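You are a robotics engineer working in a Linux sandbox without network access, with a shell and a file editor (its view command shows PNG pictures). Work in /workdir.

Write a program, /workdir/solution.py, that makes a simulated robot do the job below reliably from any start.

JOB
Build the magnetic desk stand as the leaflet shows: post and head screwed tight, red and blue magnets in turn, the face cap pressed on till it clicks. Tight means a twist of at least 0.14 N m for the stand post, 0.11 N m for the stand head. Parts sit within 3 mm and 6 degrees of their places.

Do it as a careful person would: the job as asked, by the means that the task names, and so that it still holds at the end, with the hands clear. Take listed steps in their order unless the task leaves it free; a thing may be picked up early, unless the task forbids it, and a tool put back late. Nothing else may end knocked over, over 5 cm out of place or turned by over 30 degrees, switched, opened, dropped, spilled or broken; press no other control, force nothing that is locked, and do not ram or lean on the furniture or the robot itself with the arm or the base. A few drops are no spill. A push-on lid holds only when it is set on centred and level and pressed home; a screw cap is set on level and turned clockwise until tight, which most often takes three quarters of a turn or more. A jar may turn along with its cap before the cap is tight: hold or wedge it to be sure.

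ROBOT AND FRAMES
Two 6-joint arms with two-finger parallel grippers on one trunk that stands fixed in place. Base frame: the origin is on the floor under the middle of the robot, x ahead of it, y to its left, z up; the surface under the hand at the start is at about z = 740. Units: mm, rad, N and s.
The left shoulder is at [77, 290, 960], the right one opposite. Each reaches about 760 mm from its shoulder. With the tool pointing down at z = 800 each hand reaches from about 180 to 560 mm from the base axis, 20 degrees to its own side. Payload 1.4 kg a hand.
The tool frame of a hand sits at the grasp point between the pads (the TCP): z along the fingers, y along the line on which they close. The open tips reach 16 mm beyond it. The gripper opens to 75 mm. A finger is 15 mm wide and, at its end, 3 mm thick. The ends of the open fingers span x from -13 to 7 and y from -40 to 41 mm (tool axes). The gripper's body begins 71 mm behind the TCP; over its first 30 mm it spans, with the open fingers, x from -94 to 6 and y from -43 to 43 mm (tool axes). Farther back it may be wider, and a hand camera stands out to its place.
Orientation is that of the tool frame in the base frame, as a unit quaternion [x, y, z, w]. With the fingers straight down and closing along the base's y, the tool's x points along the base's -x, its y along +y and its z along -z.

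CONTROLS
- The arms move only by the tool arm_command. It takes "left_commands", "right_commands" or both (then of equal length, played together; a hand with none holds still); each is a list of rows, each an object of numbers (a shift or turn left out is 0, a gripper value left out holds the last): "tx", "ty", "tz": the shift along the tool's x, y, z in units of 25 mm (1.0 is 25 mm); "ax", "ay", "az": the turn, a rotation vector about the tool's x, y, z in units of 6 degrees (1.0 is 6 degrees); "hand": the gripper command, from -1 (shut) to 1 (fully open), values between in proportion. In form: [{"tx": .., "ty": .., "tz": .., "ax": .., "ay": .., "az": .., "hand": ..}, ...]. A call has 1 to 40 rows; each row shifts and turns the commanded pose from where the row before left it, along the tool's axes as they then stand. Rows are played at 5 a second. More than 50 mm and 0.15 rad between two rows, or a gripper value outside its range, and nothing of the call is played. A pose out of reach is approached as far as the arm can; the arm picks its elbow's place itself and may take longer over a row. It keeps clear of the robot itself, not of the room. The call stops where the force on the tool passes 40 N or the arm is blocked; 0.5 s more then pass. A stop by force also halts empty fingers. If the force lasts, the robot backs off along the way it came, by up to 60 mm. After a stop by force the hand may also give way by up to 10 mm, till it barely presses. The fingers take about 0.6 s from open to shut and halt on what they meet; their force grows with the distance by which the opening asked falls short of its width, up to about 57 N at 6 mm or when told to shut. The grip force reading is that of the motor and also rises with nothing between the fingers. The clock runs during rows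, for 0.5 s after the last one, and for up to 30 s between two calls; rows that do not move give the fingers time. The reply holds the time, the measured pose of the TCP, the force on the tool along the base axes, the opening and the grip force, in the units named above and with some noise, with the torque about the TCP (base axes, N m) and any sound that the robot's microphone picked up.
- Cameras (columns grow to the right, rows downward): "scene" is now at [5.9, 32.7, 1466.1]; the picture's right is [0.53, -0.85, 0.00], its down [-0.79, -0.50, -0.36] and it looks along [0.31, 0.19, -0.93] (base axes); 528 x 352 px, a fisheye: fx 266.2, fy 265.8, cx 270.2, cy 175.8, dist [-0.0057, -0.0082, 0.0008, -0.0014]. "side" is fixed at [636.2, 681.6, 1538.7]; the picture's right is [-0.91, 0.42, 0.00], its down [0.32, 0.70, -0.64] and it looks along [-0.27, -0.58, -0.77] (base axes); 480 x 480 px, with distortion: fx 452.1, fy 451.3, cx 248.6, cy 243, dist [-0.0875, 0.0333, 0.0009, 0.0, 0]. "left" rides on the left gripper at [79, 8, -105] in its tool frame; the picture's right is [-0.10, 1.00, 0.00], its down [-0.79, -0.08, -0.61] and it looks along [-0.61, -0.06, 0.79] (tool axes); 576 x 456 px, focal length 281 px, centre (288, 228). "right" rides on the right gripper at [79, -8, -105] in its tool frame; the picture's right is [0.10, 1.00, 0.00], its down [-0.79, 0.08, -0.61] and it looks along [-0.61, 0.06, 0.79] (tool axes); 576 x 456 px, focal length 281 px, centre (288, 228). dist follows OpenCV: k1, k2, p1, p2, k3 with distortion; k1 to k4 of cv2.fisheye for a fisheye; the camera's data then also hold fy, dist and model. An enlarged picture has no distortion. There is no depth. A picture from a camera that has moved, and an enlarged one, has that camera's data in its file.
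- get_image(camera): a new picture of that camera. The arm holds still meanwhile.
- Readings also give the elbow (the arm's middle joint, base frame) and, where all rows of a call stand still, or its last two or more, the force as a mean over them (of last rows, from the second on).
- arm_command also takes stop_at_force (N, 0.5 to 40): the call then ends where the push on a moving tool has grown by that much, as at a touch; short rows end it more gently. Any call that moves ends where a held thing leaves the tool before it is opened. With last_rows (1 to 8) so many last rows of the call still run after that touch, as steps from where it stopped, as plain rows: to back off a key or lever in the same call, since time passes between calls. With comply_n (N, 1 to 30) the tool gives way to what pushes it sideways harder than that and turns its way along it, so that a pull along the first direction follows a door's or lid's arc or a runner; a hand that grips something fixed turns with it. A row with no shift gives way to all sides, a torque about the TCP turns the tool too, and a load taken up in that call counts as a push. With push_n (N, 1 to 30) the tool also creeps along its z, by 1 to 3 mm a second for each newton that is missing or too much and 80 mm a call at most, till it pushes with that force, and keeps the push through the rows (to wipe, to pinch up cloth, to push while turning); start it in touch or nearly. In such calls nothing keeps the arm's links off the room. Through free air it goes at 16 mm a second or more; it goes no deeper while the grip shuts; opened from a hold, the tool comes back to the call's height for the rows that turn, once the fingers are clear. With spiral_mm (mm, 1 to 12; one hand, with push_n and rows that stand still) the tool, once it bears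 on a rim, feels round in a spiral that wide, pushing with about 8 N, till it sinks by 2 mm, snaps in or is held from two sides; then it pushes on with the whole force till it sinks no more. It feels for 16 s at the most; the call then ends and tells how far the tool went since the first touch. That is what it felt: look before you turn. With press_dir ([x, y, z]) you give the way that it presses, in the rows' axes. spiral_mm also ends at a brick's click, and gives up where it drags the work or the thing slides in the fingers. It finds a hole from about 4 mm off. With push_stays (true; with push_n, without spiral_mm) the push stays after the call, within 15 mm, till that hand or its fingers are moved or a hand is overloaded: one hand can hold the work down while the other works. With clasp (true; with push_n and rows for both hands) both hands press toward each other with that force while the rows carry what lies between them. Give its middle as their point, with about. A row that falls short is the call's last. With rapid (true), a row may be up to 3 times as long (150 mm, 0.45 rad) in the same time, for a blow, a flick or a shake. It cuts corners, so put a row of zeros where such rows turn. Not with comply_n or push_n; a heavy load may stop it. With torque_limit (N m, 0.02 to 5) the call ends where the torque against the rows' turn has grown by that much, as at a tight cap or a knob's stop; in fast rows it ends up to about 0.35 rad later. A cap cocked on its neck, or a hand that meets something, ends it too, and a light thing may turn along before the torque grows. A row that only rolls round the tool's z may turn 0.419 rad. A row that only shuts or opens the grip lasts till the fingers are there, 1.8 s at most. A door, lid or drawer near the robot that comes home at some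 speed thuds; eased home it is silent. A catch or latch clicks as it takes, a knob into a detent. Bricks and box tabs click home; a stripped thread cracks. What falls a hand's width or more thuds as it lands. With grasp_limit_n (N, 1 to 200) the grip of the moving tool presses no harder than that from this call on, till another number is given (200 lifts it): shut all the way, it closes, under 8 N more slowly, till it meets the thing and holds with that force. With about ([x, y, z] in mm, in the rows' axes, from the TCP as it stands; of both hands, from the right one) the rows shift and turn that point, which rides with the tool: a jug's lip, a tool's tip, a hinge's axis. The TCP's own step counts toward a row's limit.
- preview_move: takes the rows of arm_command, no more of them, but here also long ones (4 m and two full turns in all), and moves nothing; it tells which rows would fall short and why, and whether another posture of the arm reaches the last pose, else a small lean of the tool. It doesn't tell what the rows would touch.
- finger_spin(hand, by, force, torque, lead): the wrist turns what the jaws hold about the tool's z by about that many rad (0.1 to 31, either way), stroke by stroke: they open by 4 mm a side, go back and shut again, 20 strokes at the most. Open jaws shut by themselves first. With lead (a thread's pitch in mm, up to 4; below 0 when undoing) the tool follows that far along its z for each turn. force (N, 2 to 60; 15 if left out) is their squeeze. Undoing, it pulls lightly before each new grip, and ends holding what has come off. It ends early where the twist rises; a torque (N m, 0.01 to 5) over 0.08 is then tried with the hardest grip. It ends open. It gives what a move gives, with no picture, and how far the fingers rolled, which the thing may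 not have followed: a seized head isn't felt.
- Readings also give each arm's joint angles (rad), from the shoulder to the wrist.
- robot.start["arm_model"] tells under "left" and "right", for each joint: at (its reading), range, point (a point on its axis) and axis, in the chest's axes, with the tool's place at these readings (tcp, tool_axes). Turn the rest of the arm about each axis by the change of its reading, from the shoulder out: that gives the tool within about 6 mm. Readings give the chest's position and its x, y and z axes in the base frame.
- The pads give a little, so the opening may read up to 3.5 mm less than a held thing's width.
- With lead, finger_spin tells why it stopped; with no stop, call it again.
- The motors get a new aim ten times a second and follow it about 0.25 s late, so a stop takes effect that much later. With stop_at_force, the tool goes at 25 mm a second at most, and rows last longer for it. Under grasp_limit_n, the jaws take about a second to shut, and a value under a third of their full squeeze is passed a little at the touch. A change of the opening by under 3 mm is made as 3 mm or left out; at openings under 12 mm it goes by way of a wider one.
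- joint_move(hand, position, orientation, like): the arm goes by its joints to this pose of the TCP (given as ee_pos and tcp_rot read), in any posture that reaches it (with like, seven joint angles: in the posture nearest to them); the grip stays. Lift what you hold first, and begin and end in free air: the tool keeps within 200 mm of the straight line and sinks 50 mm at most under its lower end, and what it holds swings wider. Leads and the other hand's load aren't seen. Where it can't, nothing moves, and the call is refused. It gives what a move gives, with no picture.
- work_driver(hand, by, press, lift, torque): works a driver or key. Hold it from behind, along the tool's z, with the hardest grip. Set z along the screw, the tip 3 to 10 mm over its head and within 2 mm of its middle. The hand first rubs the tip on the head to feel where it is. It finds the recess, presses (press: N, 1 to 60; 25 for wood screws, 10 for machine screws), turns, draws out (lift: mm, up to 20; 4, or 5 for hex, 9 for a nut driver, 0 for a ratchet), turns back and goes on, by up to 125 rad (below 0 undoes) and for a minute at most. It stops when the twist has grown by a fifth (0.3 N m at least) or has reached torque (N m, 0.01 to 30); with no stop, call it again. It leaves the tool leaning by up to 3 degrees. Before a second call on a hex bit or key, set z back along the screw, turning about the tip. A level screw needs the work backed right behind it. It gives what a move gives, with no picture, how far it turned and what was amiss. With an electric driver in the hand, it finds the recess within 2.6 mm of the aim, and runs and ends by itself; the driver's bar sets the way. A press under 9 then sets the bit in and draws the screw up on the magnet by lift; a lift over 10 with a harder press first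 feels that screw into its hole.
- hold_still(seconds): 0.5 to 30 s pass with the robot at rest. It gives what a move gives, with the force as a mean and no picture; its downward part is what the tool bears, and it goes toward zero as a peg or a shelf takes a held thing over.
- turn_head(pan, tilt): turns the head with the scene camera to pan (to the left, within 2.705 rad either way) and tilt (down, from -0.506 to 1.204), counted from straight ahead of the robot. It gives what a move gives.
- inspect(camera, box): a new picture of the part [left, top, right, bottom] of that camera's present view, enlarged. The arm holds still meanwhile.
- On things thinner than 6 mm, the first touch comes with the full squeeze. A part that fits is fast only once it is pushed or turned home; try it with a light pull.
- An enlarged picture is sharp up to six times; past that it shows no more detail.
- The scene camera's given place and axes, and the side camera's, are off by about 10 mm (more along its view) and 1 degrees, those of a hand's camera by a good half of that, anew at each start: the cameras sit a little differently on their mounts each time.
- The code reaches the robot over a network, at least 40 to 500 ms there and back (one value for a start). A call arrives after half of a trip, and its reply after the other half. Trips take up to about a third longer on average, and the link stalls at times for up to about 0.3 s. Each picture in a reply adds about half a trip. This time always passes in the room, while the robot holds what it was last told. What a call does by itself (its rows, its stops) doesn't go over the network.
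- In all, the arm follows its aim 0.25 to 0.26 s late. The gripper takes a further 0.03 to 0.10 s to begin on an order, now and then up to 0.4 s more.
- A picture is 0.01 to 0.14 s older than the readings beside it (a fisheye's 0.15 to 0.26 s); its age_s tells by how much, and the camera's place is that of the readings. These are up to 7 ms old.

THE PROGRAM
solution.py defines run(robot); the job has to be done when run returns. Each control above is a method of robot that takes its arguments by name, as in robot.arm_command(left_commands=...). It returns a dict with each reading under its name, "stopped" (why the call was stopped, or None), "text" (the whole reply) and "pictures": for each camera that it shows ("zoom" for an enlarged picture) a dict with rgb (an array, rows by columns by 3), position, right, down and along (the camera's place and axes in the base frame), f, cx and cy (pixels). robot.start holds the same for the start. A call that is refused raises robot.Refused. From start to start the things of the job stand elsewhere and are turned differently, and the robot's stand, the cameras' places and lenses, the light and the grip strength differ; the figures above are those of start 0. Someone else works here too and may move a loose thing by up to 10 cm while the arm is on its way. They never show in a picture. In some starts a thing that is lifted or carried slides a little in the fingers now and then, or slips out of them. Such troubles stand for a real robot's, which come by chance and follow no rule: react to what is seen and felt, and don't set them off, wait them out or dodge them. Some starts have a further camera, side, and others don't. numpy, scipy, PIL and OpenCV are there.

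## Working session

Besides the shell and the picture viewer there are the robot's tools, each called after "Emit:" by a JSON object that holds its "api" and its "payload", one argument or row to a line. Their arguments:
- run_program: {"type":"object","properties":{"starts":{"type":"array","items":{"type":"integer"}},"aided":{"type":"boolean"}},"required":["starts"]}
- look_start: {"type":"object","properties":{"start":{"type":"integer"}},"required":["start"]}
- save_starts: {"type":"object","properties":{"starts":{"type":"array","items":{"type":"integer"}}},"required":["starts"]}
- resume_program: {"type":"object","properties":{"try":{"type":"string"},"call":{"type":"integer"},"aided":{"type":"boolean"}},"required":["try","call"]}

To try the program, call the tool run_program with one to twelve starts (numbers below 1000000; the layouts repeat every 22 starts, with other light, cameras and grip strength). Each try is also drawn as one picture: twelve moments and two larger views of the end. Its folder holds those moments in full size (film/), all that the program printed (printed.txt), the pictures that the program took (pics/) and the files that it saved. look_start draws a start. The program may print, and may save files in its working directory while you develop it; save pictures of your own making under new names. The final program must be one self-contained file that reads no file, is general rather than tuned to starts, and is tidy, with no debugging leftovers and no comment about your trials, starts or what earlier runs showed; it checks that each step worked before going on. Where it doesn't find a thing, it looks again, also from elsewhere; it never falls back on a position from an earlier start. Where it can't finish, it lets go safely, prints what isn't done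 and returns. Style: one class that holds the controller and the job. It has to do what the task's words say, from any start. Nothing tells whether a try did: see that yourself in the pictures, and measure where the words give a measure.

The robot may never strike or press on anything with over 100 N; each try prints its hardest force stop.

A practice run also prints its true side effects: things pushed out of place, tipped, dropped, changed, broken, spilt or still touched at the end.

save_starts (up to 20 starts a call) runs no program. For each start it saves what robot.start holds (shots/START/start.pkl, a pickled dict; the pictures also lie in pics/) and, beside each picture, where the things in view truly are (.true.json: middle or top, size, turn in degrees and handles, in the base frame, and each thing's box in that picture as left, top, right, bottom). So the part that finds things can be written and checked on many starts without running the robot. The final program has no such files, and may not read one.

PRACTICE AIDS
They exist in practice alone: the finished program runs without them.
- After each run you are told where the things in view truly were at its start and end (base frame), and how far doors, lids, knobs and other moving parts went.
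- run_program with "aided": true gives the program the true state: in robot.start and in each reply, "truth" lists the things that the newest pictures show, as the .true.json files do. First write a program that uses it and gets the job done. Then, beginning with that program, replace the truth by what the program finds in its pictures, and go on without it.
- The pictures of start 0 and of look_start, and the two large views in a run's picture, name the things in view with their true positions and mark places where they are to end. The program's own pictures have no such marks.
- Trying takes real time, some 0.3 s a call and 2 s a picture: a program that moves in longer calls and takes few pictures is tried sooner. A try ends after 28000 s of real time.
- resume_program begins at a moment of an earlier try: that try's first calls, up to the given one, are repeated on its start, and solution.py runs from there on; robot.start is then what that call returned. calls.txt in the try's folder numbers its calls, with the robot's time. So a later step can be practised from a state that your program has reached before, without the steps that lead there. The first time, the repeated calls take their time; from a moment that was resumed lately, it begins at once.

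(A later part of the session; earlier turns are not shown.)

Emit:
{"api": "run_program", "payload": {
  "starts": [401,403,407,408,409,410,411]
}}

```text
start 401: the program ran to its end; ended at 1915 s after 956 calls; force stops 0; side effects: none; picture: runs/053_start401/film.png
truly, at the start (base frame, mm): ballast weight middle [295.0, 185.0, 759.0], turned -87.0 degrees; ballast weight middle [360.0, 185.0, 759.0], turned -94.0 degrees; foot cover middle [457.0, 408.0, 763.0], turned -142.0 degrees; trim ring middle [315.0, 315.0, 757.0], turned -90.0 degrees; red magnet middle [241.0, -132.0, 758.0], turned 79.0 degrees; blue magnet middle [532.0, -125.0, 758.0], turned -122.0 degrees; red magnet middle [226.0, 136.0, 746.0], turned 94.0 degrees; blue magnet middle [265.0, 57.0, 758.0], turned -18.0 degrees; red magnet middle [350.0, -216.0, 758.0], turned -90.0 degrees; blue magnet middle [290.0, -216.0, 758.0], turned -90.0 degrees; stand post middle [465.0, 185.0, 800.0], turned -90.0 degrees; stand head middle [429.0, -102.0, 763.0], turned -43.0 degrees; face cap middle [465.0, -215.0, 760.0], turned -90.0 degrees; desk stand pallet middle [390.0, 50.0, 751.0], turned -90.0 degrees; stand foot middle [430.0, 50.0, 780.0], turned -90.0 degrees; desk stand leaflet middle [683.0, 129.0, 873.0], turned -82.0 degrees
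truly, at the end (base frame, mm): ballast weight middle [398.0, 56.0, 763.0], turned -99.0 degrees; ballast weight middle [443.0, 50.0, 763.0], turned -99.0 degrees; foot cover middle [422.0, 53.0, 774.0], turned 147.0 degrees; trim ring middle [421.0, 52.0, 792.0], turned -134.0 degrees; red magnet middle [405.0, 61.0, 907.0], turned 123.0 degrees; blue magnet middle [437.0, 44.0, 907.0], turned -76.0 degrees; red magnet middle [437.0, 62.0, 907.0], turned 17.0 degrees; blue magnet middle [406.0, 43.0, 907.0], turned -8.0 degrees; red magnet middle [422.0, 35.0, 907.0], turned -59.0 degrees; blue magnet middle [421.0, 70.0, 907.0], turned -29.0 degrees; stand post middle [421.0, 53.0, 845.0], turned -138.0 degrees; stand head middle [421.0, 53.0, 894.0], turned -58.0 degrees; face cap middle [421.0, 53.0, 909.0], turned -54.0 degrees; blue t-shirt middle [557.0, 653.0, 784.0], its own corners (two of the hem, then the upper outer ends) [[463.0, 645.0, 743.0], [567.0, 671.0, 742.0], [476.0, 528.0, 752.0], [489.0, 712.0, 741.0]], the middle of its top edge [666.0, 621.0, 744.0], 12% lying open
The desk stand is built.

start 403: the program ran to its end; ended at 2053 s after 982 calls; force stops 0; side effects: none; picture: runs/053_start403/film.png
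truly, at the start (base frame, mm): ballast weight middle [345.0, 185.0, 759.0], turned -87.0 degrees; ballast weight middle [410.0, 185.0, 759.0], turned -94.0 degrees; foot cover middle [513.0, 380.0, 764.0], turned 39.0 degrees; trim ring middle [365.0, 315.0, 757.0], turned -90.0 degrees; red magnet middle [299.0, -129.0, 758.0], turned 13.0 degrees; blue magnet middle [374.0, -201.0, 758.0], turned 92.0 degrees; red magnet middle [550.0, -2.0, 758.0], turned -79.0 degrees; blue magnet middle [306.0, 39.0, 758.0], turned -81.0 degrees; red magnet middle [400.0, -216.0, 758.0], turned -90.0 degrees; blue magnet middle [340.0, -216.0, 758.0], turned -90.0 degrees; stand post middle [515.0, 185.0, 800.0], turned -90.0 degrees; stand head middle [471.0, -168.0, 763.0], turned 36.0 degrees; face cap middle [567.0, -246.0, 760.0], turned 119.0 degrees; desk stand pallet middle [440.0, 50.0, 751.0], turned -90.0 degrees; stand foot middle [480.0, 50.0, 780.0], turned -90.0 degrees
truly, at the end (base frame, mm): ballast weight middle [458.0, 57.0, 763.0], turned -98.0 degrees; ballast weight middle [503.0, 51.0, 763.0], turned -98.0 degrees; foot cover middle [482.0, 55.0, 774.0], turned -16.0 degrees; trim ring middle [481.0, 55.0, 792.0], turned -128.0 degrees; red magnet middle [485.0, 72.0, 907.0], turned 44.0 degrees; blue magnet middle [468.0, 66.0, 907.0], turned 123.0 degrees; red magnet middle [496.0, 43.0, 907.0], turned -75.0 degrees; blue magnet middle [498.0, 60.0, 907.0], turned -101.0 degrees; red magnet middle [465.0, 48.0, 907.0], turned -61.0 degrees; blue magnet middle [479.0, 37.0, 907.0], turned -40.0 degrees; stand post middle [481.0, 54.0, 845.0], turned -121.0 degrees; stand head middle [481.0, 54.0, 894.0], turned 50.0 degrees; face cap middle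 [481.0, 54.0, 909.0], turned 153.0 degrees
The desk stand is built.

start 407: the program ran to its end; ended at 1932 s after 928 calls; force stops 0; side effects: none; picture: runs/053_start407/film.png
truly, at the start (base frame, mm): ballast weight middle [295.0, 135.0, 759.0], turned -87.0 degrees; ballast weight middle [360.0, 135.0, 759.0], turned -94.0 degrees; foot cover middle [455.0, 265.0, 764.0], turned -90.0 degrees; trim ring middle [315.0, 265.0, 757.0], turned -90.0 degrees; red magnet middle [295.0, 63.0, 758.0], turned 163.0 degrees; blue magnet middle [397.0, -246.0, 758.0], turned -23.0 degrees; red magnet middle [259.0, -195.0, 758.0], turned 69.0 degrees; blue magnet middle [343.0, -133.0, 758.0], turned 144.0 degrees; red magnet middle [350.0, -266.0, 758.0], turned -90.0 degrees; blue magnet middle [290.0, -266.0, 758.0], turned -90.0 degrees; stand post middle [465.0, 135.0, 800.0], turned -90.0 degrees; stand head middle [258.0, -105.0, 763.0], turned 119.0 degrees; face cap middle [551.0, -278.0, 757.0], turned 41.0 degrees; desk stand pallet middle [390.0, 0.0, 751.0], turned -90.0 degrees; stand foot middle [430.0, 0.0, 780.0], turned -90.0 degrees; desk stand leaflet middle [693.0, 25.0, 873.0], turned -95.0 degrees
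truly, at the end (base frame, mm): ballast weight middle [414.0, 0.0, 763.0], turned -96.0 degrees; ballast weight middle [458.0, -6.0, 763.0], turned -97.0 degrees; foot cover middle [436.0, -3.0, 774.0], turned -126.0 degrees; trim ring middle [436.0, -3.0, 792.0], turned -129.0 degrees; red magnet middle [420.0, -12.0, 907.0], turned 144.0 degrees; blue magnet middle [420.0, 6.0, 907.0], turned 39.0 degrees; red magnet middle [435.0, 15.0, 907.0], turned 100.0 degrees; blue magnet middle [437.0, -21.0, 907.0], turned -157.0 degrees; red magnet middle [452.0, -11.0, 907.0], turned -59.0 degrees; blue magnet middle [451.0, 7.0, 907.0], turned -78.0 degrees; stand post middle [436.0, -2.0, 845.0], turned -131.0 degrees; stand head middle [436.0, -2.0, 894.0], turned 122.0 degrees; face cap middle [436.0, -2.0, 909.0], turned 48.0 degrees; blue t-shirt middle [557.0, 603.0, 784.0], its own corners (two of the hem, then the upper outer ends) [[463.0, 595.0, 743.0], [567.0, 621.0, 742.0], [476.0, 478.0, 752.0], [489.0, 662.0, 741.0]], the middle of its top edge [666.0, 571.0, 744.0], 12% lying open
The desk stand is built.

start 408: the program ran to its end; ended at 1871 s after 980 calls; force stops 0; side effects: none; picture: runs/053_start408/film.png
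truly, at the start (base frame, mm): ballast weight middle [395.0, 135.0, 759.0], turned -87.0 degrees; ballast weight middle [460.0, 135.0, 759.0], turned -94.0 degrees; foot cover middle [583.0, 346.0, 764.0], turned 68.0 degrees; trim ring middle [415.0, 265.0, 757.0], turned -90.0 degrees; red magnet middle [435.0, -234.0, 758.0], turned 127.0 degrees; blue magnet middle [386.0, -229.0, 758.0], turned 179.0 degrees; red magnet middle [356.0, -179.0, 758.0], turned -164.0 degrees; blue magnet middle [330.0, 15.0, 746.0], turned -90.0 degrees; red magnet middle [450.0, -266.0, 758.0], turned -90.0 degrees; blue magnet middle [390.0, -266.0, 758.0], turned -90.0 degrees; stand post middle [565.0, 135.0, 800.0], turned -90.0 degrees; stand head middle [531.0, -188.0, 763.0], turned -167.0 degrees; face cap middle [656.0, -264.0, 756.0], turned 26.0 degrees; desk stand pallet middle [490.0, 0.0, 751.0], turned -90.0 degrees; stand foot middle [530.0, 0.0, 780.0], turned -90.0 degrees
truly, at the end (base frame, mm): ballast weight middle [559.0, -19.0, 763.0], turned -105.0 degrees; ballast weight middle [515.0, -6.0, 763.0], turned -105.0 degrees; foot cover middle [537.0, -13.0, 774.0], turned 13.0 degrees; trim ring middle [537.0, -13.0, 792.0], turned -125.0 degrees; red magnet middle [539.0, -30.0, 907.0], turned 144.0 degrees; blue magnet middle [554.0, -20.0, 907.0], turned -164.0 degrees; red magnet middle [552.0, -1.0, 907.0], turned 171.0 degrees; blue magnet middle [535.0, 5.0, 907.0], turned -128.0 degrees; red magnet middle [521.0, -6.0, 907.0], turned -52.0 degrees; blue magnet middle [523.0, -24.0, 907.0], turned -83.0 degrees; stand post middle [537.0, -13.0, 845.0], turned -134.0 degrees; stand head middle [537.0, -13.0, 894.0], turned -173.0 degrees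; face cap middle [537.0, -13.0, 909.0], turned 63.0 degrees
The desk stand is built.

start 409: the program ran to its end; ended at 2580 s after 1056 calls; force stops 0; side effects: none; picture: runs/053_start409/film.png
truly, at the start (base frame, mm): ballast weight middle [395.0, 235.0, 759.0], turned -87.0 degrees; ballast weight middle [460.0, 235.0, 759.0], turned -94.0 degrees; foot cover middle [534.0, 410.0, 764.0], turned 35.0 degrees; trim ring middle [415.0, 365.0, 757.0], turned -90.0 degrees; red magnet middle [613.0, -61.0, 758.0], turned -75.0 degrees; blue magnet middle [657.0, 29.0, 746.0], turned -169.0 degrees; red magnet middle [626.0, -32.0, 758.0], turned 173.0 degrees; blue magnet middle [486.0, -58.0, 758.0], turned 108.0 degrees; red magnet middle [450.0, -166.0, 758.0], turned -90.0 degrees; blue magnet middle [390.0, -166.0, 758.0], turned -90.0 degrees; stand post middle [565.0, 235.0, 800.0], turned -90.0 degrees; stand head middle [389.0, -94.0, 763.0], turned -161.0 degrees; face cap middle [588.0, -209.0, 760.0], turned -140.0 degrees; desk stand pallet middle [490.0, 100.0, 751.0], turned -90.0 degrees; stand foot middle [530.0, 100.0, 780.0], turned -90.0 degrees
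truly, at the end (base frame, mm): ballast weight middle [504.0, 93.0, 763.0], turned -96.0 degrees; ballast weight middle [549.0, 90.0, 763.0], turned -96.0 degrees; foot cover middle [527.0, 91.0, 774.0], turned -13.0 degrees; trim ring middle [528.0, 91.0, 792.0], turned -132.0 degrees; red magnet middle [531.0, 109.0, 907.0], turned -68.0 degrees; blue magnet middle [524.0, 74.0, 907.0], turned -168.0 degrees; red magnet middle [510.0, 86.0, 907.0], turned 180.0 degrees; blue magnet middle [514.0, 104.0, 907.0], turned -162.0 degrees; red magnet middle [540.0, 79.0, 907.0], turned -62.0 degrees; blue magnet middle [544.0, 97.0, 907.0], turned -102.0 degrees; stand post middle [527.0, 92.0, 845.0], turned -119.0 degrees; stand head middle [527.0, 92.0, 894.0], turned -132.0 degrees; face cap middle [527.0, 92.0, 909.0], turned -117.0 degrees
The desk stand is built.

start 410: the program ran to its end; ended at 2209 s after 1067 calls; force stops 0; side effects: none; picture: runs/053_start410/film.png
truly, at the start (base frame, mm): ballast weight middle [295.0, 135.0, 759.0], turned -87.0 degrees; ballast weight middle [360.0, 135.0, 759.0], turned -94.0 degrees; foot cover middle [444.0, 309.0, 764.0], turned 135.0 degrees; trim ring middle [315.0, 265.0, 757.0], turned -90.0 degrees; red magnet middle [539.0, -224.0, 758.0], turned 158.0 degrees; blue magnet middle [570.0, -237.0, 746.0], turned -83.0 degrees; red magnet middle [318.0, -147.0, 758.0], turned 61.0 degrees; blue magnet middle [226.0, -58.0, 746.0], turned 89.0 degrees; red magnet middle [350.0, -266.0, 758.0], turned -90.0 degrees; blue magnet middle [290.0, -266.0, 758.0], turned -90.0 degrees; stand post middle [465.0, 135.0, 800.0], turned -90.0 degrees; stand head middle [422.0, -144.0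, 763.0], turned -18.0 degrees; face cap middle [513.0, -315.0, 760.0], turned 124.0 degrees; blue t-shirt middle [556.0, 603.0, 784.0], its own corners (two of the hem, then the upper outer ends) [[463.0, 595.0, 743.0], [567.0, 621.0, 742.0], [476.0, 478.0, 752.0], [488.0, 662.0, 741.0]], the middle of its top edge [666.0, 572.0, 744.0], 12% lying open
truly, at the end (base frame, mm): ballast weight middle [445.0, -6.0, 763.0], turned -98.0 degrees; ballast weight middle [400.0, 0.0, 763.0], turned -98.0 degrees; foot cover middle [422.0, -4.0, 774.0], turned 87.0 degrees; trim ring middle [422.0, -3.0, 792.0], turned -136.0 degrees; red magnet middle [417.0, -21.0, 907.0], turned -179.0 degrees; blue magnet middle [428.0, 14.0, 907.0], turned -98.0 degrees; red magnet middle [441.0, 0.0, 907.0], turned 83.0 degrees; blue magnet middle [435.0, -17.0, 907.0], turned -12.0 degrees; red magnet middle [411.0, 10.0, 907.0], turned -48.0 degrees; blue magnet middle [405.0, -8.0, 907.0], turned -38.0 degrees; stand post middle [423.0, -4.0, 845.0], turned -143.0 degrees; stand head middle [423.0, -4.0, 894.0], turned -17.0 degrees; face cap middle [423.0, -4.0, 909.0], turned 174.0 degrees; blue t-shirt middle [556.0, 603.0, 784.0], its own corners (two of the hem, then the upper outer ends) [[463.0, 595.0, 743.0], [567.0, 621.0, 742.0], [476.0, 478.0, 752.0], [488.0, 662.0, 741.0]], the middle of its top edge [666.0, 572.0, 744.0], 12% lying open
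The desk stand is built.

start 411: the program ran to its end; ended at 1949 s after 1043 calls; force stops 0; side effects: none; picture: runs/053_start411/film.png
truly, at the start (base frame, mm): ballast weight middle [295.0, 135.0, 759.0], turned -87.0 degrees; ballast weight middle [360.0, 135.0, 759.0], turned -94.0 degrees; foot cover middle [412.0, 326.0, 764.0], turned -166.0 degrees; trim ring middle [315.0, 265.0, 757.0], turned -90.0 degrees; red magnet middle [560.0, 76.0, 746.0], turned -64.0 degrees; blue magnet middle [228.0, -200.0, 746.0], turned 85.0 degrees; red magnet middle [537.0, -35.0, 758.0], turned 176.0 degrees; blue magnet middle [314.0, -159.0, 758.0], turned -175.0 degrees; red magnet middle [350.0, -266.0, 758.0], turned -90.0 degrees; blue magnet middle [290.0, -266.0, 758.0], turned -90.0 degrees; stand post middle [465.0, 135.0, 800.0], turned -90.0 degrees; stand head middle [455.0, -176.0, 763.0], turned -23.0 degrees; face cap middle [509.0, -290.0, 760.0], turned -62.0 degrees; desk stand pallet middle [390.0, 0.0, 751.0], turned -90.0 degrees; stand foot middle [430.0, 0.0, 780.0], turned -90.0 degrees; desk stand leaflet middle [684.0, 68.0, 873.0], turned -90.0 degrees
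truly, at the end (base frame, mm): ballast weight middle [410.0, -1.0, 763.0], turned -97.0 degrees; ballast weight middle [456.0, -6.0, 763.0], turned -97.0 degrees; foot cover middle [433.0, -5.0, 774.0], turned 148.0 degrees; trim ring middle [434.0, -5.0, 792.0], turned -125.0 degrees; red magnet middle [437.0, 14.0, 907.0], turned -73.0 degrees; blue magnet middle [450.0, 2.0, 907.0], turned -133.0 degrees; red magnet middle [447.0, -16.0, 907.0], turned 173.0 degrees; blue magnet middle [420.0, 8.0, 907.0], turned -157.0 degrees; red magnet middle [417.0, -10.0, 907.0], turned -51.0 degrees; blue magnet middle [430.0, -22.0, 907.0], turned -138.0 degrees; stand post middle [434.0, -4.0, 845.0], turned -130.0 degrees; stand head middle [434.0, -4.0, 894.0], turned -10.0 degrees; face cap middle [434.0, -4.0, 909.0], turned -18.0 degrees; blue t-shirt middle [557.0, 603.0, 784.0], its own corners (two of the hem, then the upper outer ends) [[463.0, 595.0, 743.0], [567.0, 621.0, 742.0], [476.0, 478.0, 752.0], [489.0, 662.0, 741.0]], the middle of its top edge [666.0, 571.0, 744.0], 12% lying open
The desk stand is built.
```

```bash
cd /workdir; cp backup_052/solution.py solution.py; for s in 401 403 407 408 409 410 411; do echo "== $s"; W=220 tools/lg.sh 053_start$s 'TROUBLE|NOFIT|CREPT'; done; cat tools/lg.sh
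```

```text
== 401
TROUBLE the ballast is not where it was v26 ballast 0.13
CREPT 3 v 66
CREPT 3 v 70
CREPT 3 v 95
CREPT 3 v 97
CREPT 3 v 99
CREPT 3 v 100
NOFIT red right [ 0.4 -5.4 4.5 -84. -0. 0. ]
TROUBLE the arm did not get there: stopped in row 7 (right hand): the held thing left the tool; the commanded pose is now the measured one v117 red 0.74
CREPT 3 v 128
== 403
CREPT 3 v 53
CREPT 3 v 65
CREPT 3 v 67
CREPT 3 v 68
CREPT 3 v 70
CREPT 3 v 71
CREPT 3 v 74
CREPT 3 v 78
CREPT 3 v 89
CREPT 3 v 95
CREPT 3 v 96
CREPT 3 v 99
== 407
CREPT 3 v 44
CREPT 3 v 61
CREPT 3 v 67
CREPT 3 v 70
CREPT 3 v 87
CREPT 3 v 93
== 408
CREPT 3 v 84
TROUBLE the hand cannot be lined up v137 red 0.62
== 409
CREPT 3 v 8
CREPT 3 v 62
CREPT 3 v 65
CREPT 3 v 68
CREPT 3 v 82
CREPT 3 v 85
NOFIT blue right [ 4.3 0.8 0.1 0. -0.1 0. ]
NOFIT blue right [ 4.5 0.7 0.5 0. -0.1 -0. ]
CREPT 3 v 138
TROUBLE the blue cannot be taken v138 red 0.60
NOFIT blue left [ 7.1 -3.1 0.6 -0. -0.1 -0. ]
NOFIT blue right [ 3.6 3.8 0.7 0. -0.1 -0. ]
NOFIT blue left [ 4.3 -0.8 0. -0. -0. -0. ]
NOFIT blue left [ 2.8 -2.9 0.3 -0. -0. -0. ]
NOFIT blue right [ 0.7 3.3 -0.2 0. -0. -0. ]
TROUBLE the blue cannot be taken v149 red 0.75
NOFIT blue left [ 4.1 -3.4 0.3 -0.1 -0. -0. ]
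NOFIT blue right [-0.6 5.7 -0.4 0. -0.1 0. ]
== 410
CREPT 6 v 5
CREPT 6 v 10
CREPT 3 v 66
CREPT 3 v 68
CREPT 3 v 72
CREPT 3 v 73
CREPT 3 v 74
CREPT 6 v 78
CREPT 3 v 84
CREPT 3 v 85
CREPT 3 v 86
CREPT 3 v 87
CREPT 3 v 91
CREPT 3 v 92
CREPT 3 v 95
CREPT 3 v 97
CREPT 3 v 98
CREPT 6 v 127
TROUBLE the hand cannot be lined up v136 red 0.61
== 411
TROUBLE the ballast is not where it was v26 ballast 0.19
TROUBLE the hand cannot be lined up v136 red 0.70
NOFIT blue right [-0.6 0. -0.3 5.2 -0. -0. ]
#!/bin/bash
# usage: lg.sh run_start [grep pattern]
cut -c1-${W:-200} /workdir/runs/$1/log.txt | sed 's/\.0\([],]\)/\1/g; s/  */ /g' | grep -E "${2:-.}"
```

```bash
cd /workdir && for s in 408 410 411; do echo "== $s"; W=230 tools/lg.sh 053_start$s | grep -B22 -A3 'cannot be lined' ; done
```

```text
== 408
 watch v123 red 0.81 stand 0.85 head 0.87 guide [ 0.05 0.05 -0.75] held [-1.88 0.09 22.65 0.73 -0.72 0.56] grasp [ 7.16 0.02 23.16]
 watch v124 red 0.81 stand 0.78 head 0.81 guide [-0.04 0.04 0.04] held [ 0.13 0.15 9.32 -0.01 -0.18 0.28] grasp [ 7.22 0.01 23.07]
 watch v125 red 0.84 stand 0.77 head 0.80 guide [-0.06 0.06 -1.14] held [-0.4 -0.23 0.48 -0.49 0.39 0.33] grasp [ 7.18 -0. 23.04]
 release blue z 147.0 [-2.3, -2.1, -0.2]
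SITS True blue v126 stand 0.83 head 0.86 red 0.75 [-0.09 0.01 0.52 -0.2 0.11 -0. ] foot [544.68 -11.59] -2.50 []
BUILT 9 blue # 766
 see v127 red 0.85 red 0.38 [ 391.62 -229.71 752.04] tilt 0.07
 see v128 red 0.81 [ 392. -230. 752.21] tilt 0.09
PICK blue right cost 32.25 pitch 35 lean 0 at [ 392. -230. 752.] calls 9 open 10.80 grasp [ 8.83 0. 22.73] # 778
 watch v129 red 0.82 stand 0.81 head 0.87 guide [-0.03 0.01 -0.49] held [ 1.19 -3.31 24.52 0.6 -1.1 -0.57] grasp [ 8.34 0.07 22.51]
 watch v130 red 0.84 stand 0.74 head 0.81 guide [-0.11 -0.06 0.4 ] held [ 0.3 1.11 10.36 1.07 0.05 0.43] grasp [ 8.42 0.07 22.39]
 watch v131 red 0.83 stand 0.70 head 0.78 guide [-0.05 -0.05 -0.69] held [ 0.17 -0.27 0.15 0.11 0.38 0.08] grasp [ 8.32 0.06 22.35]
 release blue z 147.1 [-3.4, -2.2, 1]
SITS True blue v132 stand 0.66 head 0.82 red 0.79 [ 0.19 -0.5 0.11 0.04 0.12 0. ] foot [543.79 -9.34] -1.52 []
BUILT 10 blue # 796
 see v133 red 0.68 red 0.32 [329.7 22.45 745.49] tilt 90.00
 see v134 red 0.68 [329.31 22.28 745.77] tilt 90.00
PICK blue left cost 29.91 pitch 120 lean 90 at [329. 14. 746.] calls 7 open 10.60 grasp [ 4.96 -0. 12.95] # 808
 release blue z 6.3 [-3, 0.9, 3.4]
SETDOWN left [448.9 239.06 757.88] # 816
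 see v136 red 0.76 red 0.53 [462.24 237.47 759.23] tilt 90.00
 see v137 red 0.62 [463.97 237.46 760.03] tilt 90.00
TROUBLE the hand cannot be lined up v137 red 0.62
STOCK v139 cap(662,-264)t15 blue(451,237)t90 # 846
 see v140 red 0.76 red 0.76 red 0.55 [462.81 237.49 758.71] tilt 90.00
 see v141 red 0.65 [464.25 237.38 759.47] tilt 90.00
== 410
 watch v123 red 0.82 stand 0.73 head 0.86 guide [ 0.01 -0.03 -0.31] held [ 0.14 -0.43 12.51 0.46 -0.16 0.05] grasp [ 4.35 0.08 22.13]
 watch v124 red 0.78 stand 0.68 head 0.85 guide [ 0.01 -0.01 -1.79] held [ 0.04 0.17 1.1 -0.1 0.21 0.05] grasp [ 4.23 0.04 22.07]
 release blue z 147.1 [-1.6, -2.9, 0.8]
SITS True blue v125 stand 0.70 head 0.86 red 0.82 [-0.06 0.08 0.17 -0.17 -0.24 0. ] foot [454.34 1.66] 177.49 []
BUILT 9 blue # 854
 see v126 red 0.82 [ 318.88 -263.36 752.06] tilt 0.06
CREPT 6 v 127
 see v127 red 0.79 [ 319.04 -263.41 752.09] tilt 0.08
PICK blue right cost 24.45 pitch 10 lean 0 at [ 320. -263. 752.] calls 14 open 10.60 grasp [ 3.17 -0. 23.76] # 871
 watch v128 red 0.79 stand 0.75 head 0.85 guide [ 0.02 0.1 -1.26] held [ 0.74 -1.43 24.93 0.93 -1.91 0.42] grasp [ 3.06 0. 23.66]
 watch v129 red 0.79 stand 0.70 head 0.82 guide [ 0.03 0.02 -0.62] held [ 0.43 1.43 9.68 0.51 -0.42 0.42] grasp [ 3.15 0.01 23.55]
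 watch v130 red 0.80 stand 0.67 head 0.81 guide [ 0.07 -0.02 -1.72] held [-0.12 -0.27 0.32 -0.34 0.37 0.36] grasp [ 3.1 0. 23.5]
 release blue z 146.3 [-1.6, -1.6, 1.8]
SITS True blue v131 stand 0.67 head 0.82 red 0.76 [-0.11 -0.01 0.33 -0.1 -0.3 0. ] foot [453.35 3.03] 177.21 []
BUILT 10 blue # 889
 see v132 red 0.66 [249.49 -53.54 745.44] tilt 90.00
 see v133 red 0.59 [249.78 -53.57 745.57] tilt 90.00
PICK blue left cost 31.54 pitch 75 lean 90 at [249. -55. 746.] calls 6 open 10.80 grasp [ 1.37 -0. 14.18] # 900
 release blue z 5.6 [-4.8, 0.7, 3.5]
SETDOWN left [453.24 283.09 757.88] # 909
 see v135 red 0.70 red 0.70 [462.81 284.13 757.88] tilt 90.00
 see v136 red 0.61 [463.32 284.34 758.11] tilt 90.00
TROUBLE the hand cannot be lined up v136 red 0.61
STOCK v138 cap(541,-312) blue(450,283)t89 # 940
 see v139 red 0.70 red 0.70 [462.8 284.81 757.91] tilt 90.00
 see v140 red 0.61 [463.55 283.63 758.09] tilt 90.00
== 411
SITS True red v122 stand 0.78 head 0.90 red 0.77 [-0.19 0. -0.1 0.39 -0.24 0. ] foot [432.52 5.83] 0.06 []
BUILT 8 red # 768
 see v123 red 0.85 red 0.37 [ 309.49 -153.02 751.96] tilt 0.05
 see v124 red 0.79 [ 309.59 -152.67 752.04] tilt 0.04
PICK blue right cost 19.72 pitch 20 lean 0 at [ 310. -152. 752.] calls 7 open 10.60 grasp [ 5.7 0. 23.7] # 778
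 watch v125 red 0.87 stand 0.81 head 0.87 guide [ 0.07 0.05 -0.91] held [ 4.01 -3.51 26.87 1.18 -1.33 -0.66] grasp [ 5.59 0.08 23.67]
 watch v126 red 0.83 stand 0.81 head 0.87 guide [ 0.08 0.06 -0.79] held [ 1.41 0.93 12.87 0.41 -0.31 -0.04] grasp [ 5.58 0.08 23.68]
 watch v127 red 0.69 stand 0.76 head 0.84 guide [ 0.05 0.02 -0.67] held [-0.74 -0.12 0.59 -0.24 0.36 0.03] grasp [ 5.44 0.04 23.6 ]
 release blue z 147.5 [-1.6, -2.3, 1]
SITS True blue v128 stand 0.76 head 0.85 red 0.81 [-0.22 0.34 0.37 -0.13 -0.3 -0. ] foot [429.15 7.48] 0.27 []
BUILT 9 blue # 800
 see v129 red 0.86 red 0.53 red 0.42 [ 285.8 -257.8 752.14] tilt 0.09
 see v130 red 0.80 [ 286.02 -257.52 752.23] tilt 0.09
PICK blue right cost 22.46 pitch 20 lean 0 at [ 286. -259. 752.] calls 10 open 10.60 grasp [ 5.23 -0. 23.4 ] # 813
 watch v131 red 0.85 stand 0.76 head 0.89 guide [ 0.01 0.01 -0.34] held [-1.14 2.7 30.06 1.73 -1.86 0.36] grasp [ 5.2 0.02 23.32]
 watch v132 red 0.78 stand 0.66 head 0.87 guide [-0.05 -0.01 -0.02] held [ 1.27 0.05 9.17 -0.37 -0.62 0.03] grasp [ 5.25 0.02 23.24]
 watch v133 red 0.67 stand 0.61 head 0.84 guide [-0.08 0.02 -0.3 ] held [-0.37 -0.53 0.44 -0.98 0.34 0.05] grasp [ 5.16 0.02 23.17]
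 release blue z 147.9 [-2.7, -2.4, 2.8]
SITS True blue v134 stand 0.68 head 0.86 red 0.80 [ 0.18 -0.13 0.28 0.61 0.16 0. ] foot [431.58 5.11] 0.19 []
BUILT 10 blue # 835
 see v135 red 0.68 [ 217.27 -192.3 747.37] tilt 90.00
 see v136 red 0.70 [ 218.31 -192.47 746.43] tilt 90.00
TROUBLE the hand cannot be lined up v136 red 0.70
 steer miss [ 0. -0.07 0. -2.94 -0.14 -0.07] at [0.3 0.49 2.09 0.99 0.13 0.41] # 858
STOCK v138 cap(505,-282) blue(218,-192)t90 # 866
 see v139 red 0.76 [ 217.7 -192.5 746.5] tilt 90.00
```

```bash
cd /workdir && sed -n 1,260p src/30_ctrl.py
```

```text
class DeskStandJob:
    def __init__(self, robot):
        self.robot = robot
        self.now = robot.start
        self.aim = {hand: self.angles(hand) for hand in SIDE}
        self.waypoint = dict(self.aim)                          # where each arm last stood in free air
        self.rounding = {hand: np.eye(4) for hand in SIDE}      # what rounding the rows has added to the aim
        self.lag = {hand: DEAD_BAND.copy() for hand in SIDE}
        self.doubt = {hand: AIM_DOUBT.copy() for hand in SIDE}
        self.kick = {hand: np.array([KICK, KICK]) for hand in SIDE}
        self.errors = {hand: np.zeros(len(ARM_SPREAD)) for hand in SIDE}
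        self.sightings = {hand: [] for hand in SIDE}
        self.lens = {hand: inverse(self.read_pose(hand)) @ self.given_pose(robot.start["pictures"][hand])
                     for hand in SIDE}
        self.mount = {hand: self.lens[hand][:3, 3].copy() for hand in SIDE}     # where the robot takes each lens to be
        self.optics = {name: (p["f"], np.array(p["rgb"].shape[1::-1], float))
                       for name, p in robot.start["pictures"].items()}
        self.out = set(SIDE)        # the hands that are not parked
        self.held = None            # the part in a hand; its "grasp" is its pose in the tool frame
        self.parts = []             # each with its "kind", its "pose" and whether it is "built" in
        self.foot = None
        self.eye = None             # the pose of the head's camera
        self.table = None           # the table's axes: the pose that the pallet had at first
        self.pallet = None
        self.leaflet = None
        self.bench = []             # the solids of the table, the leaflet and the robot's platform
        self.mishaps = []           # the tool's poses at which something went wrong
        self.misses = []            # the parts that were not where they seemed to be
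        self.brace = np.zeros(3)    # the moment with which a hand keeps the stand flat while it screws
        self.clicked = False

    # ------------------------------------------------------------ readings

    def read_pose(self, hand):
        return frame(self.now[hand + "_ee_pos"], Rotation.from_quat(self.now[hand + "_tcp_rot"]).as_matrix())

    @staticmethod
    def given_pose(picture):
        u, _, v = np.linalg.svd(np.array([picture["right"], picture["down"], picture["along"]], float).T)
        return frame(picture["position"], u @ v)

    def angles(self, hand):
        """The joint angles, made finer with the tool's pose, since all readings are rounded."""
        q, s = self.now[hand + "_joint angles"], SIDE[hand]
        a = np.array([-s * q[0], q[1], q[3], q[4], s * (q[5] - math.pi / 2), -s * q[6]])
        T, read = forward(hand, a), self.read_pose(hand)
        weight = np.r_[[1 / 0.08] * 3, [1 / 0.001] * 3]
        J = jacobian(hand, a) * weight[:, None]
        miss = np.r_[read[:3, 3] - T[:3, 3], rot_log(read[:3, :3] @ T[:3, :3].T)] * weight
        return a + np.linalg.solve(J.T @ J + np.eye(6) / 0.0006 ** 2, J.T @ miss)

    def tool(self, hand, a=None):
        return true_pose(hand, self.angles(hand) if a is None else a, self.errors[hand])

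    def opening(self, hand):
        return self.now[hand + "_gripper_width"]

    # ------------------------------------------------------------ joint angles for a pose

    def solve(self, hand, T):
        """The angles to be read when the tool truly stands at T. They may lie beyond the joints' ranges."""
        x = self.errors[hand]
        bare = T @ inverse(nudged(np.eye(4), x[14:20]))
        a = backward(hand, turned(shifted(bare, -x[:3]), rot_exp((-x[3], -x[4], 0)), arm_base(hand)))
        return a - x[5:11] - sag(a - x[5:11], x)

    @staticmethod
    def within_reach(hand, a, margin, width=75):
        """Whether the arm can take these angles, and rise a little from there with its elbow still."""
        return (np.all(a > JOINT_LOW + margin) and np.all(a < JOINT_HIGH - margin) and
                all(body_room(hand, a + rise * np.array([0, -1, 0, 0.6, 0, 0]), width) > 0 for rise in (0, 0.2)))

    def above(self, hand, T, point, height):
        """Angles that hold a point of the tool above where T has it, with the elbow already as at T."""
        a = self.solve(hand, T)
        if np.any(a < JOINT_LOW - 0.08) or np.any(a > JOINT_HIGH + 0.08):
            raise Trouble("the place is out of reach")
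        return self.solve_with(hand, shifted(T, height * UP), point, ELBOW_STILL, a.clip(JOINT_LOW, JOINT_HIGH))

    def solve_with(self, hand, T, point, free, a=None, slide=False):
        """Angles near a that put a point of the tool where T has it, and the rest near T, by the free joints.

        With slide, the shoulder is to do the last part of the way later."""
        a = self.angles(hand) if a is None else a.copy()
        start = a.copy()
        moving = free | (SHOULDER & slide)
        weight = np.r_[10, 10, 10, 150, 150, 150]
        for _ in range(4):
            now = self.tool(hand, a)
            here = apply(now, point)
            miss = np.r_[apply(T, point) - here, rot_log(T[:3, :3] @ now[:3, :3].T)]
            J = jacobian(hand, a + self.errors[hand][5:11], here)[:, moving]
            a[moving] += np.linalg.lstsq(J * weight[:, None], miss * weight, rcond=None)[0]
        return np.clip(np.where(free, a, start), JOINT_LOW, JOINT_HIGH)

    # ------------------------------------------------------------ moving

    def play(self, hand, aims, width=None, rest=0, **options):
        """Lead the motors through a list of joint aims, one row each unless a step is too long."""
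        rows, last = [], self.aim[hand]
        for aim in aims:
            for n in itertools.count(1):
                poses = [forward(hand, last + (aim - last) * k / n) for k in range(n + 1)]
                steps = np.array([offset(A, B) for A, B in zip(poses, poses[1:])])
                if np.all(np.linalg.norm(steps.reshape(-1, 2, 3), axis=2) < (45, 0.14)):
                    break
            for A, B in zip(poses, poses[1:]):
                row = (offset(A @ self.rounding[hand], B) / ROW_GRAIN).round() * ROW_GRAIN
                self.rounding[hand] = nudged(np.eye(4), offset(B, nudged(A @ self.rounding[hand], row)))
                rows.append(dict(zip(("tx", "ty", "tz", "ax", "ay", "az"), map(float, row / ROW_UNITS))))
            last = aim
        rows += [{"tx": 0.0} for _ in range(rest)]
        if width is not None:
            rows[0]["hand"] = float(np.clip(width / 37.55 - 1, -1, 1))
        self.aim[hand] = last
        for first in range(0, len(rows), 40):
            self.now = self.robot.arm_command(**{hand + "_commands": rows[first:first + 40]}, **options)
            self.clicked |= any(sound in self.now["text"].partition("heard:")[2] for sound in ("snap", "click"))
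            if self.now["stopped"] or "out of reach" in self.now["text"]:
                for each in SIDE if self.now["stopped"] else [hand]:        # a stop resets the aims of both arms
                    self.aim[each], self.rounding[each] = self.angles(each), np.eye(4)
                    self.doubt[each] = AIM_DOUBT * (4 if each == hand else 1)
                raise Trouble("the arm did not get there: " + (self.now["stopped"] or "out of reach"))

    def steer(self, hand, goal, free=ALL_JOINTS, pace=30.0, width=None, touching=False):
        """Take the free joints to goal. Friction keeps each behind its aim, so aim ahead by that lag."""
        start = self.angles(hand)
        step = np.where(free & (np.abs(goal - start) > 0.2 * DEAD_BAND), goal - start, 0)
        rows = math.ceil(max(np.abs(step * (450, 450, 400, 300, 250, 250)).max() / pace, 1))
        path, still = np.linspace(start, start + step, rows + 1), self.slack(hand)
        self.play(hand, [np.where(step == 0, still, self.lead(hand, a, np.sign(step))) for a in path], width, rest=3)
        moved = self.angles(hand) - start
        if not touching and np.abs(moved).max() > 2 * DEG:
            self.note_lag(hand, np.sign(step) * (moved * np.sign(step) > 2 * DEG))

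    def lead(self, hand, a, way):
        """The aim at which the joints, moving that way, come to angles a."""
        return a + way * self.lag[hand] * burden(a) - DROOP

    def note_lag(self, hand, way):
        """The motors' aim cannot be read. Correct it and the joints' lags by where a free move has ended."""
        a, moved, doubt = self.angles(hand), way != 0, self.doubt[hand] + AIM_DOUBT / 2000
        miss = (self.lead(hand, a, way) - self.aim[hand]) * moved
        if np.abs(miss[4:]).max() > 1.5 * DEG:      # the robot has bent the way to keep clear of itself
            doubt[:6, :6] += 9 * AIM_DOUBT[:6, :6]
        rates = np.linalg.inv(jacobian(hand, self.aim[hand], np.array([400.0, 0, 850])))
        H = np.c_[rates, -np.diag(way * burden(a))][moved]
        expected = H @ doubt @ H.T + np.diag(SCATTER[moved] ** 2)
        limit = 2 * np.sqrt(np.diag(expected))
        gain = doubt @ H.T @ np.linalg.inv(expected)
        change = gain @ np.clip(miss[moved], -limit, limit)
        self.aim[hand] = self.aim[hand] + rates @ change[:6]
        self.lag[hand] += change[6:]
        self.doubt[hand] = doubt - gain @ H @ doubt

    def slack(self, hand):
        """The aims at which the joints stay where they are and push nothing."""
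        return np.r_[self.aim[hand][0], (self.angles(hand) - DROOP)[1:]]

    def trim(self, hand, T, point, within=0.3, rise=None):
        """Line a point of the tool up with T by short pulses, which move a sticking joint less than a steady pull.

        The height is set to within rise mm; without rise the point is put on the shoulder's arc through its goal."""
        free = WRIST_JOINTS | (SHOULDER & (rise is not None))
        enough = np.array([1, (rise or 1) / 450, 1, within / 240, within / 170, 0.6 * DEG])
        for _ in range(12):
            start = self.angles(hand)
            step = self.solve_with(hand, T, point, free) - start
            if abs(step[1]) < enough[1]:
                step = self.solve_with(hand, shifted(T, self.height_over(hand, T, point) * UP * free[1]), point,
                                       WRIST_JOINTS, slide=True) - start
            way = np.sign(step) * (np.abs(step) > enough)
            if not way.any():
                return
            want = np.minimum(np.abs(step), np.where(SHOULDER, 0.5, 1) * DEG)
            rest, side = self.slack(hand), ((way > 0).astype(int), np.arange(6))
            pulse = way * burden(start) * (self.kick[hand][side] + want / KICK_GAIN)
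            self.play(hand, [rest + pulse, rest], rest=2)
            moved = self.angles(hand) - start
            short = np.abs(way) * want - way * moved
            self.kick[hand][side] = np.clip(self.kick[hand][side] + 0.45 * short / KICK_GAIN, 0.4 * KICK, 2 * KICK)
            crept = LIFTING_JOINTS & (way == 0) & (np.abs(moved) > 0.2 * DEG)
            sprung = WRIST_JOINTS & (np.abs(pulse) > 3.2 * DEG) & (way * moved < 0.15 * DEG)
            if crept.any() or sprung.any():     # the aim that pulls this joint is not where it was thought
                self.doubt[hand] += AIM_DOUBT / (8 if sprung.any() else 20)
                self.note_lag(hand, np.sign(moved) * crept - way * sprung)
        if np.abs(step[:5]).max() > 1.1 * DEG or abs(step[1]) > enough[1] + 0.4 * DEG:
            self.doubt[hand] += 4 * AIM_DOUBT
            raise Trouble("the hand cannot be lined up")

    def height_over(self, hand, T, point):
        return (apply(self.tool(hand), point) - apply(T, point))[2]

    def glide(self, hand, T, point, pace=8.0, touching=False):
        """A short move up or down with the elbow kept still."""
        self.steer(hand, self.solve_with(hand, T, point, ELBOW_STILL), ELBOW_STILL, pace, touching=touching)

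    def sink(self, hand, depth):
        """Lower the tool by the shoulder alone, so that the other joints stay as they were trimmed."""
        a = self.angles(hand)
        self.steer(hand, a - SHOULDER * depth / jacobian(hand, a)[2, 1], SHOULDER, 3, touching=True)

    @staticmethod
    def pressing(hand, a, point, force, moment=0 * UP):
        """The extra aim with which the joints push a point with a force (N) and turn it with a moment (N m)."""
        return np.r_[force / 1000, moment] @ jacobian(hand, a, point) / STIFFNESS

    def wiggle(self, hand, T, point, depth):
        """Lean lightly on a held part and shove it to and fro over T, harder and harder, till it has sunk by depth."""
        start = self.tool(hand)
        here = apply(start, point)
        toward = heading(apply(T, point) - here)
        for force in np.arange(1.5, 4.4, 0.4):
            a = self.solve_with(hand, shifted(T, (self.height_over(hand, T, point) - 4) * UP), point, ELBOW_STILL)
            shoves = [rot_z(toward + turn * DEG) @ (force, 0, 0) for turn in (0, 180, 60, 240, 120, 300)]
            pushes, aim = np.repeat([0 * UP, *shoves, 0 * UP], 2, 0) - 2.5 * UP, self.lead(hand, a, SHOULDER)
            self.play(hand, [aim + self.pressing(hand, a, here, push) for push in pushes], rest=1)
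            if self.height_over(hand, start, point) < -depth:
                return

    def set_jaws(self, hand, width, squeeze=200):
        self.play(hand, [self.slack(hand)], width, rest=6 if width == 0 else 3, grasp_limit_n=squeeze)

    # ------------------------------------------------------------ room to move

    def obstacles(self, but=()):
        solids = self.bench + placed(PALLET_SOLIDS, self.pallet) if self.bench else []
        for part in self.parts:
            if part is not self.held and not any(part is p for p in but):
                solids += placed(SHAPES[part["kind"]]["solids"], part["pose"])
        return solids

    def over_mat(self, T):
        """The pose nearest to T that is well within the mat's rim."""
        here, most = apply(inverse(self.pallet), T[:3, 3]), np.r_[PALLET, np.inf] - 35
        return frame(apply(self.pallet, here.clip(-most, most)), T[:3, :3])

    def travel(self, hand, goal, width=None):
        """Go to far joint angles, over whatever is in the way and no higher. A load is kept over the mat."""
        for other in self.out - {hand}:
            self.park(other)
        self.out.add(hand)
        load = moved_balls(self.held["grasp"], part_balls(self.held["kind"])) if self.held else np.zeros((0, 4))
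        solids, start, widest = self.obstacles(), self.angles(hand), max(width or 0, self.opening(hand))

        def room(a):
            balls = moved_balls(self.tool(hand, a), np.r_[arm_balls(hand, a, widest), load])
            return min(clearance(balls, solids), body_room(hand, a, widest) + 10)

        def plumb(a, z, inward=False):
            T = self.over_mat(self.tool(hand, a)) if inward else self.tool(hand, a)
            return np.clip(self.solve(hand, shifted(T, (z - T[2, 3]) * UP)), JOINT_LOW + 0.06, JOINT_HIGH - 0.06)

        def swung(a, z):
            for _ in range(60):
                lack = z - self.tool(hand, a)[2, 3]
                if lack < 2:
                    break
```

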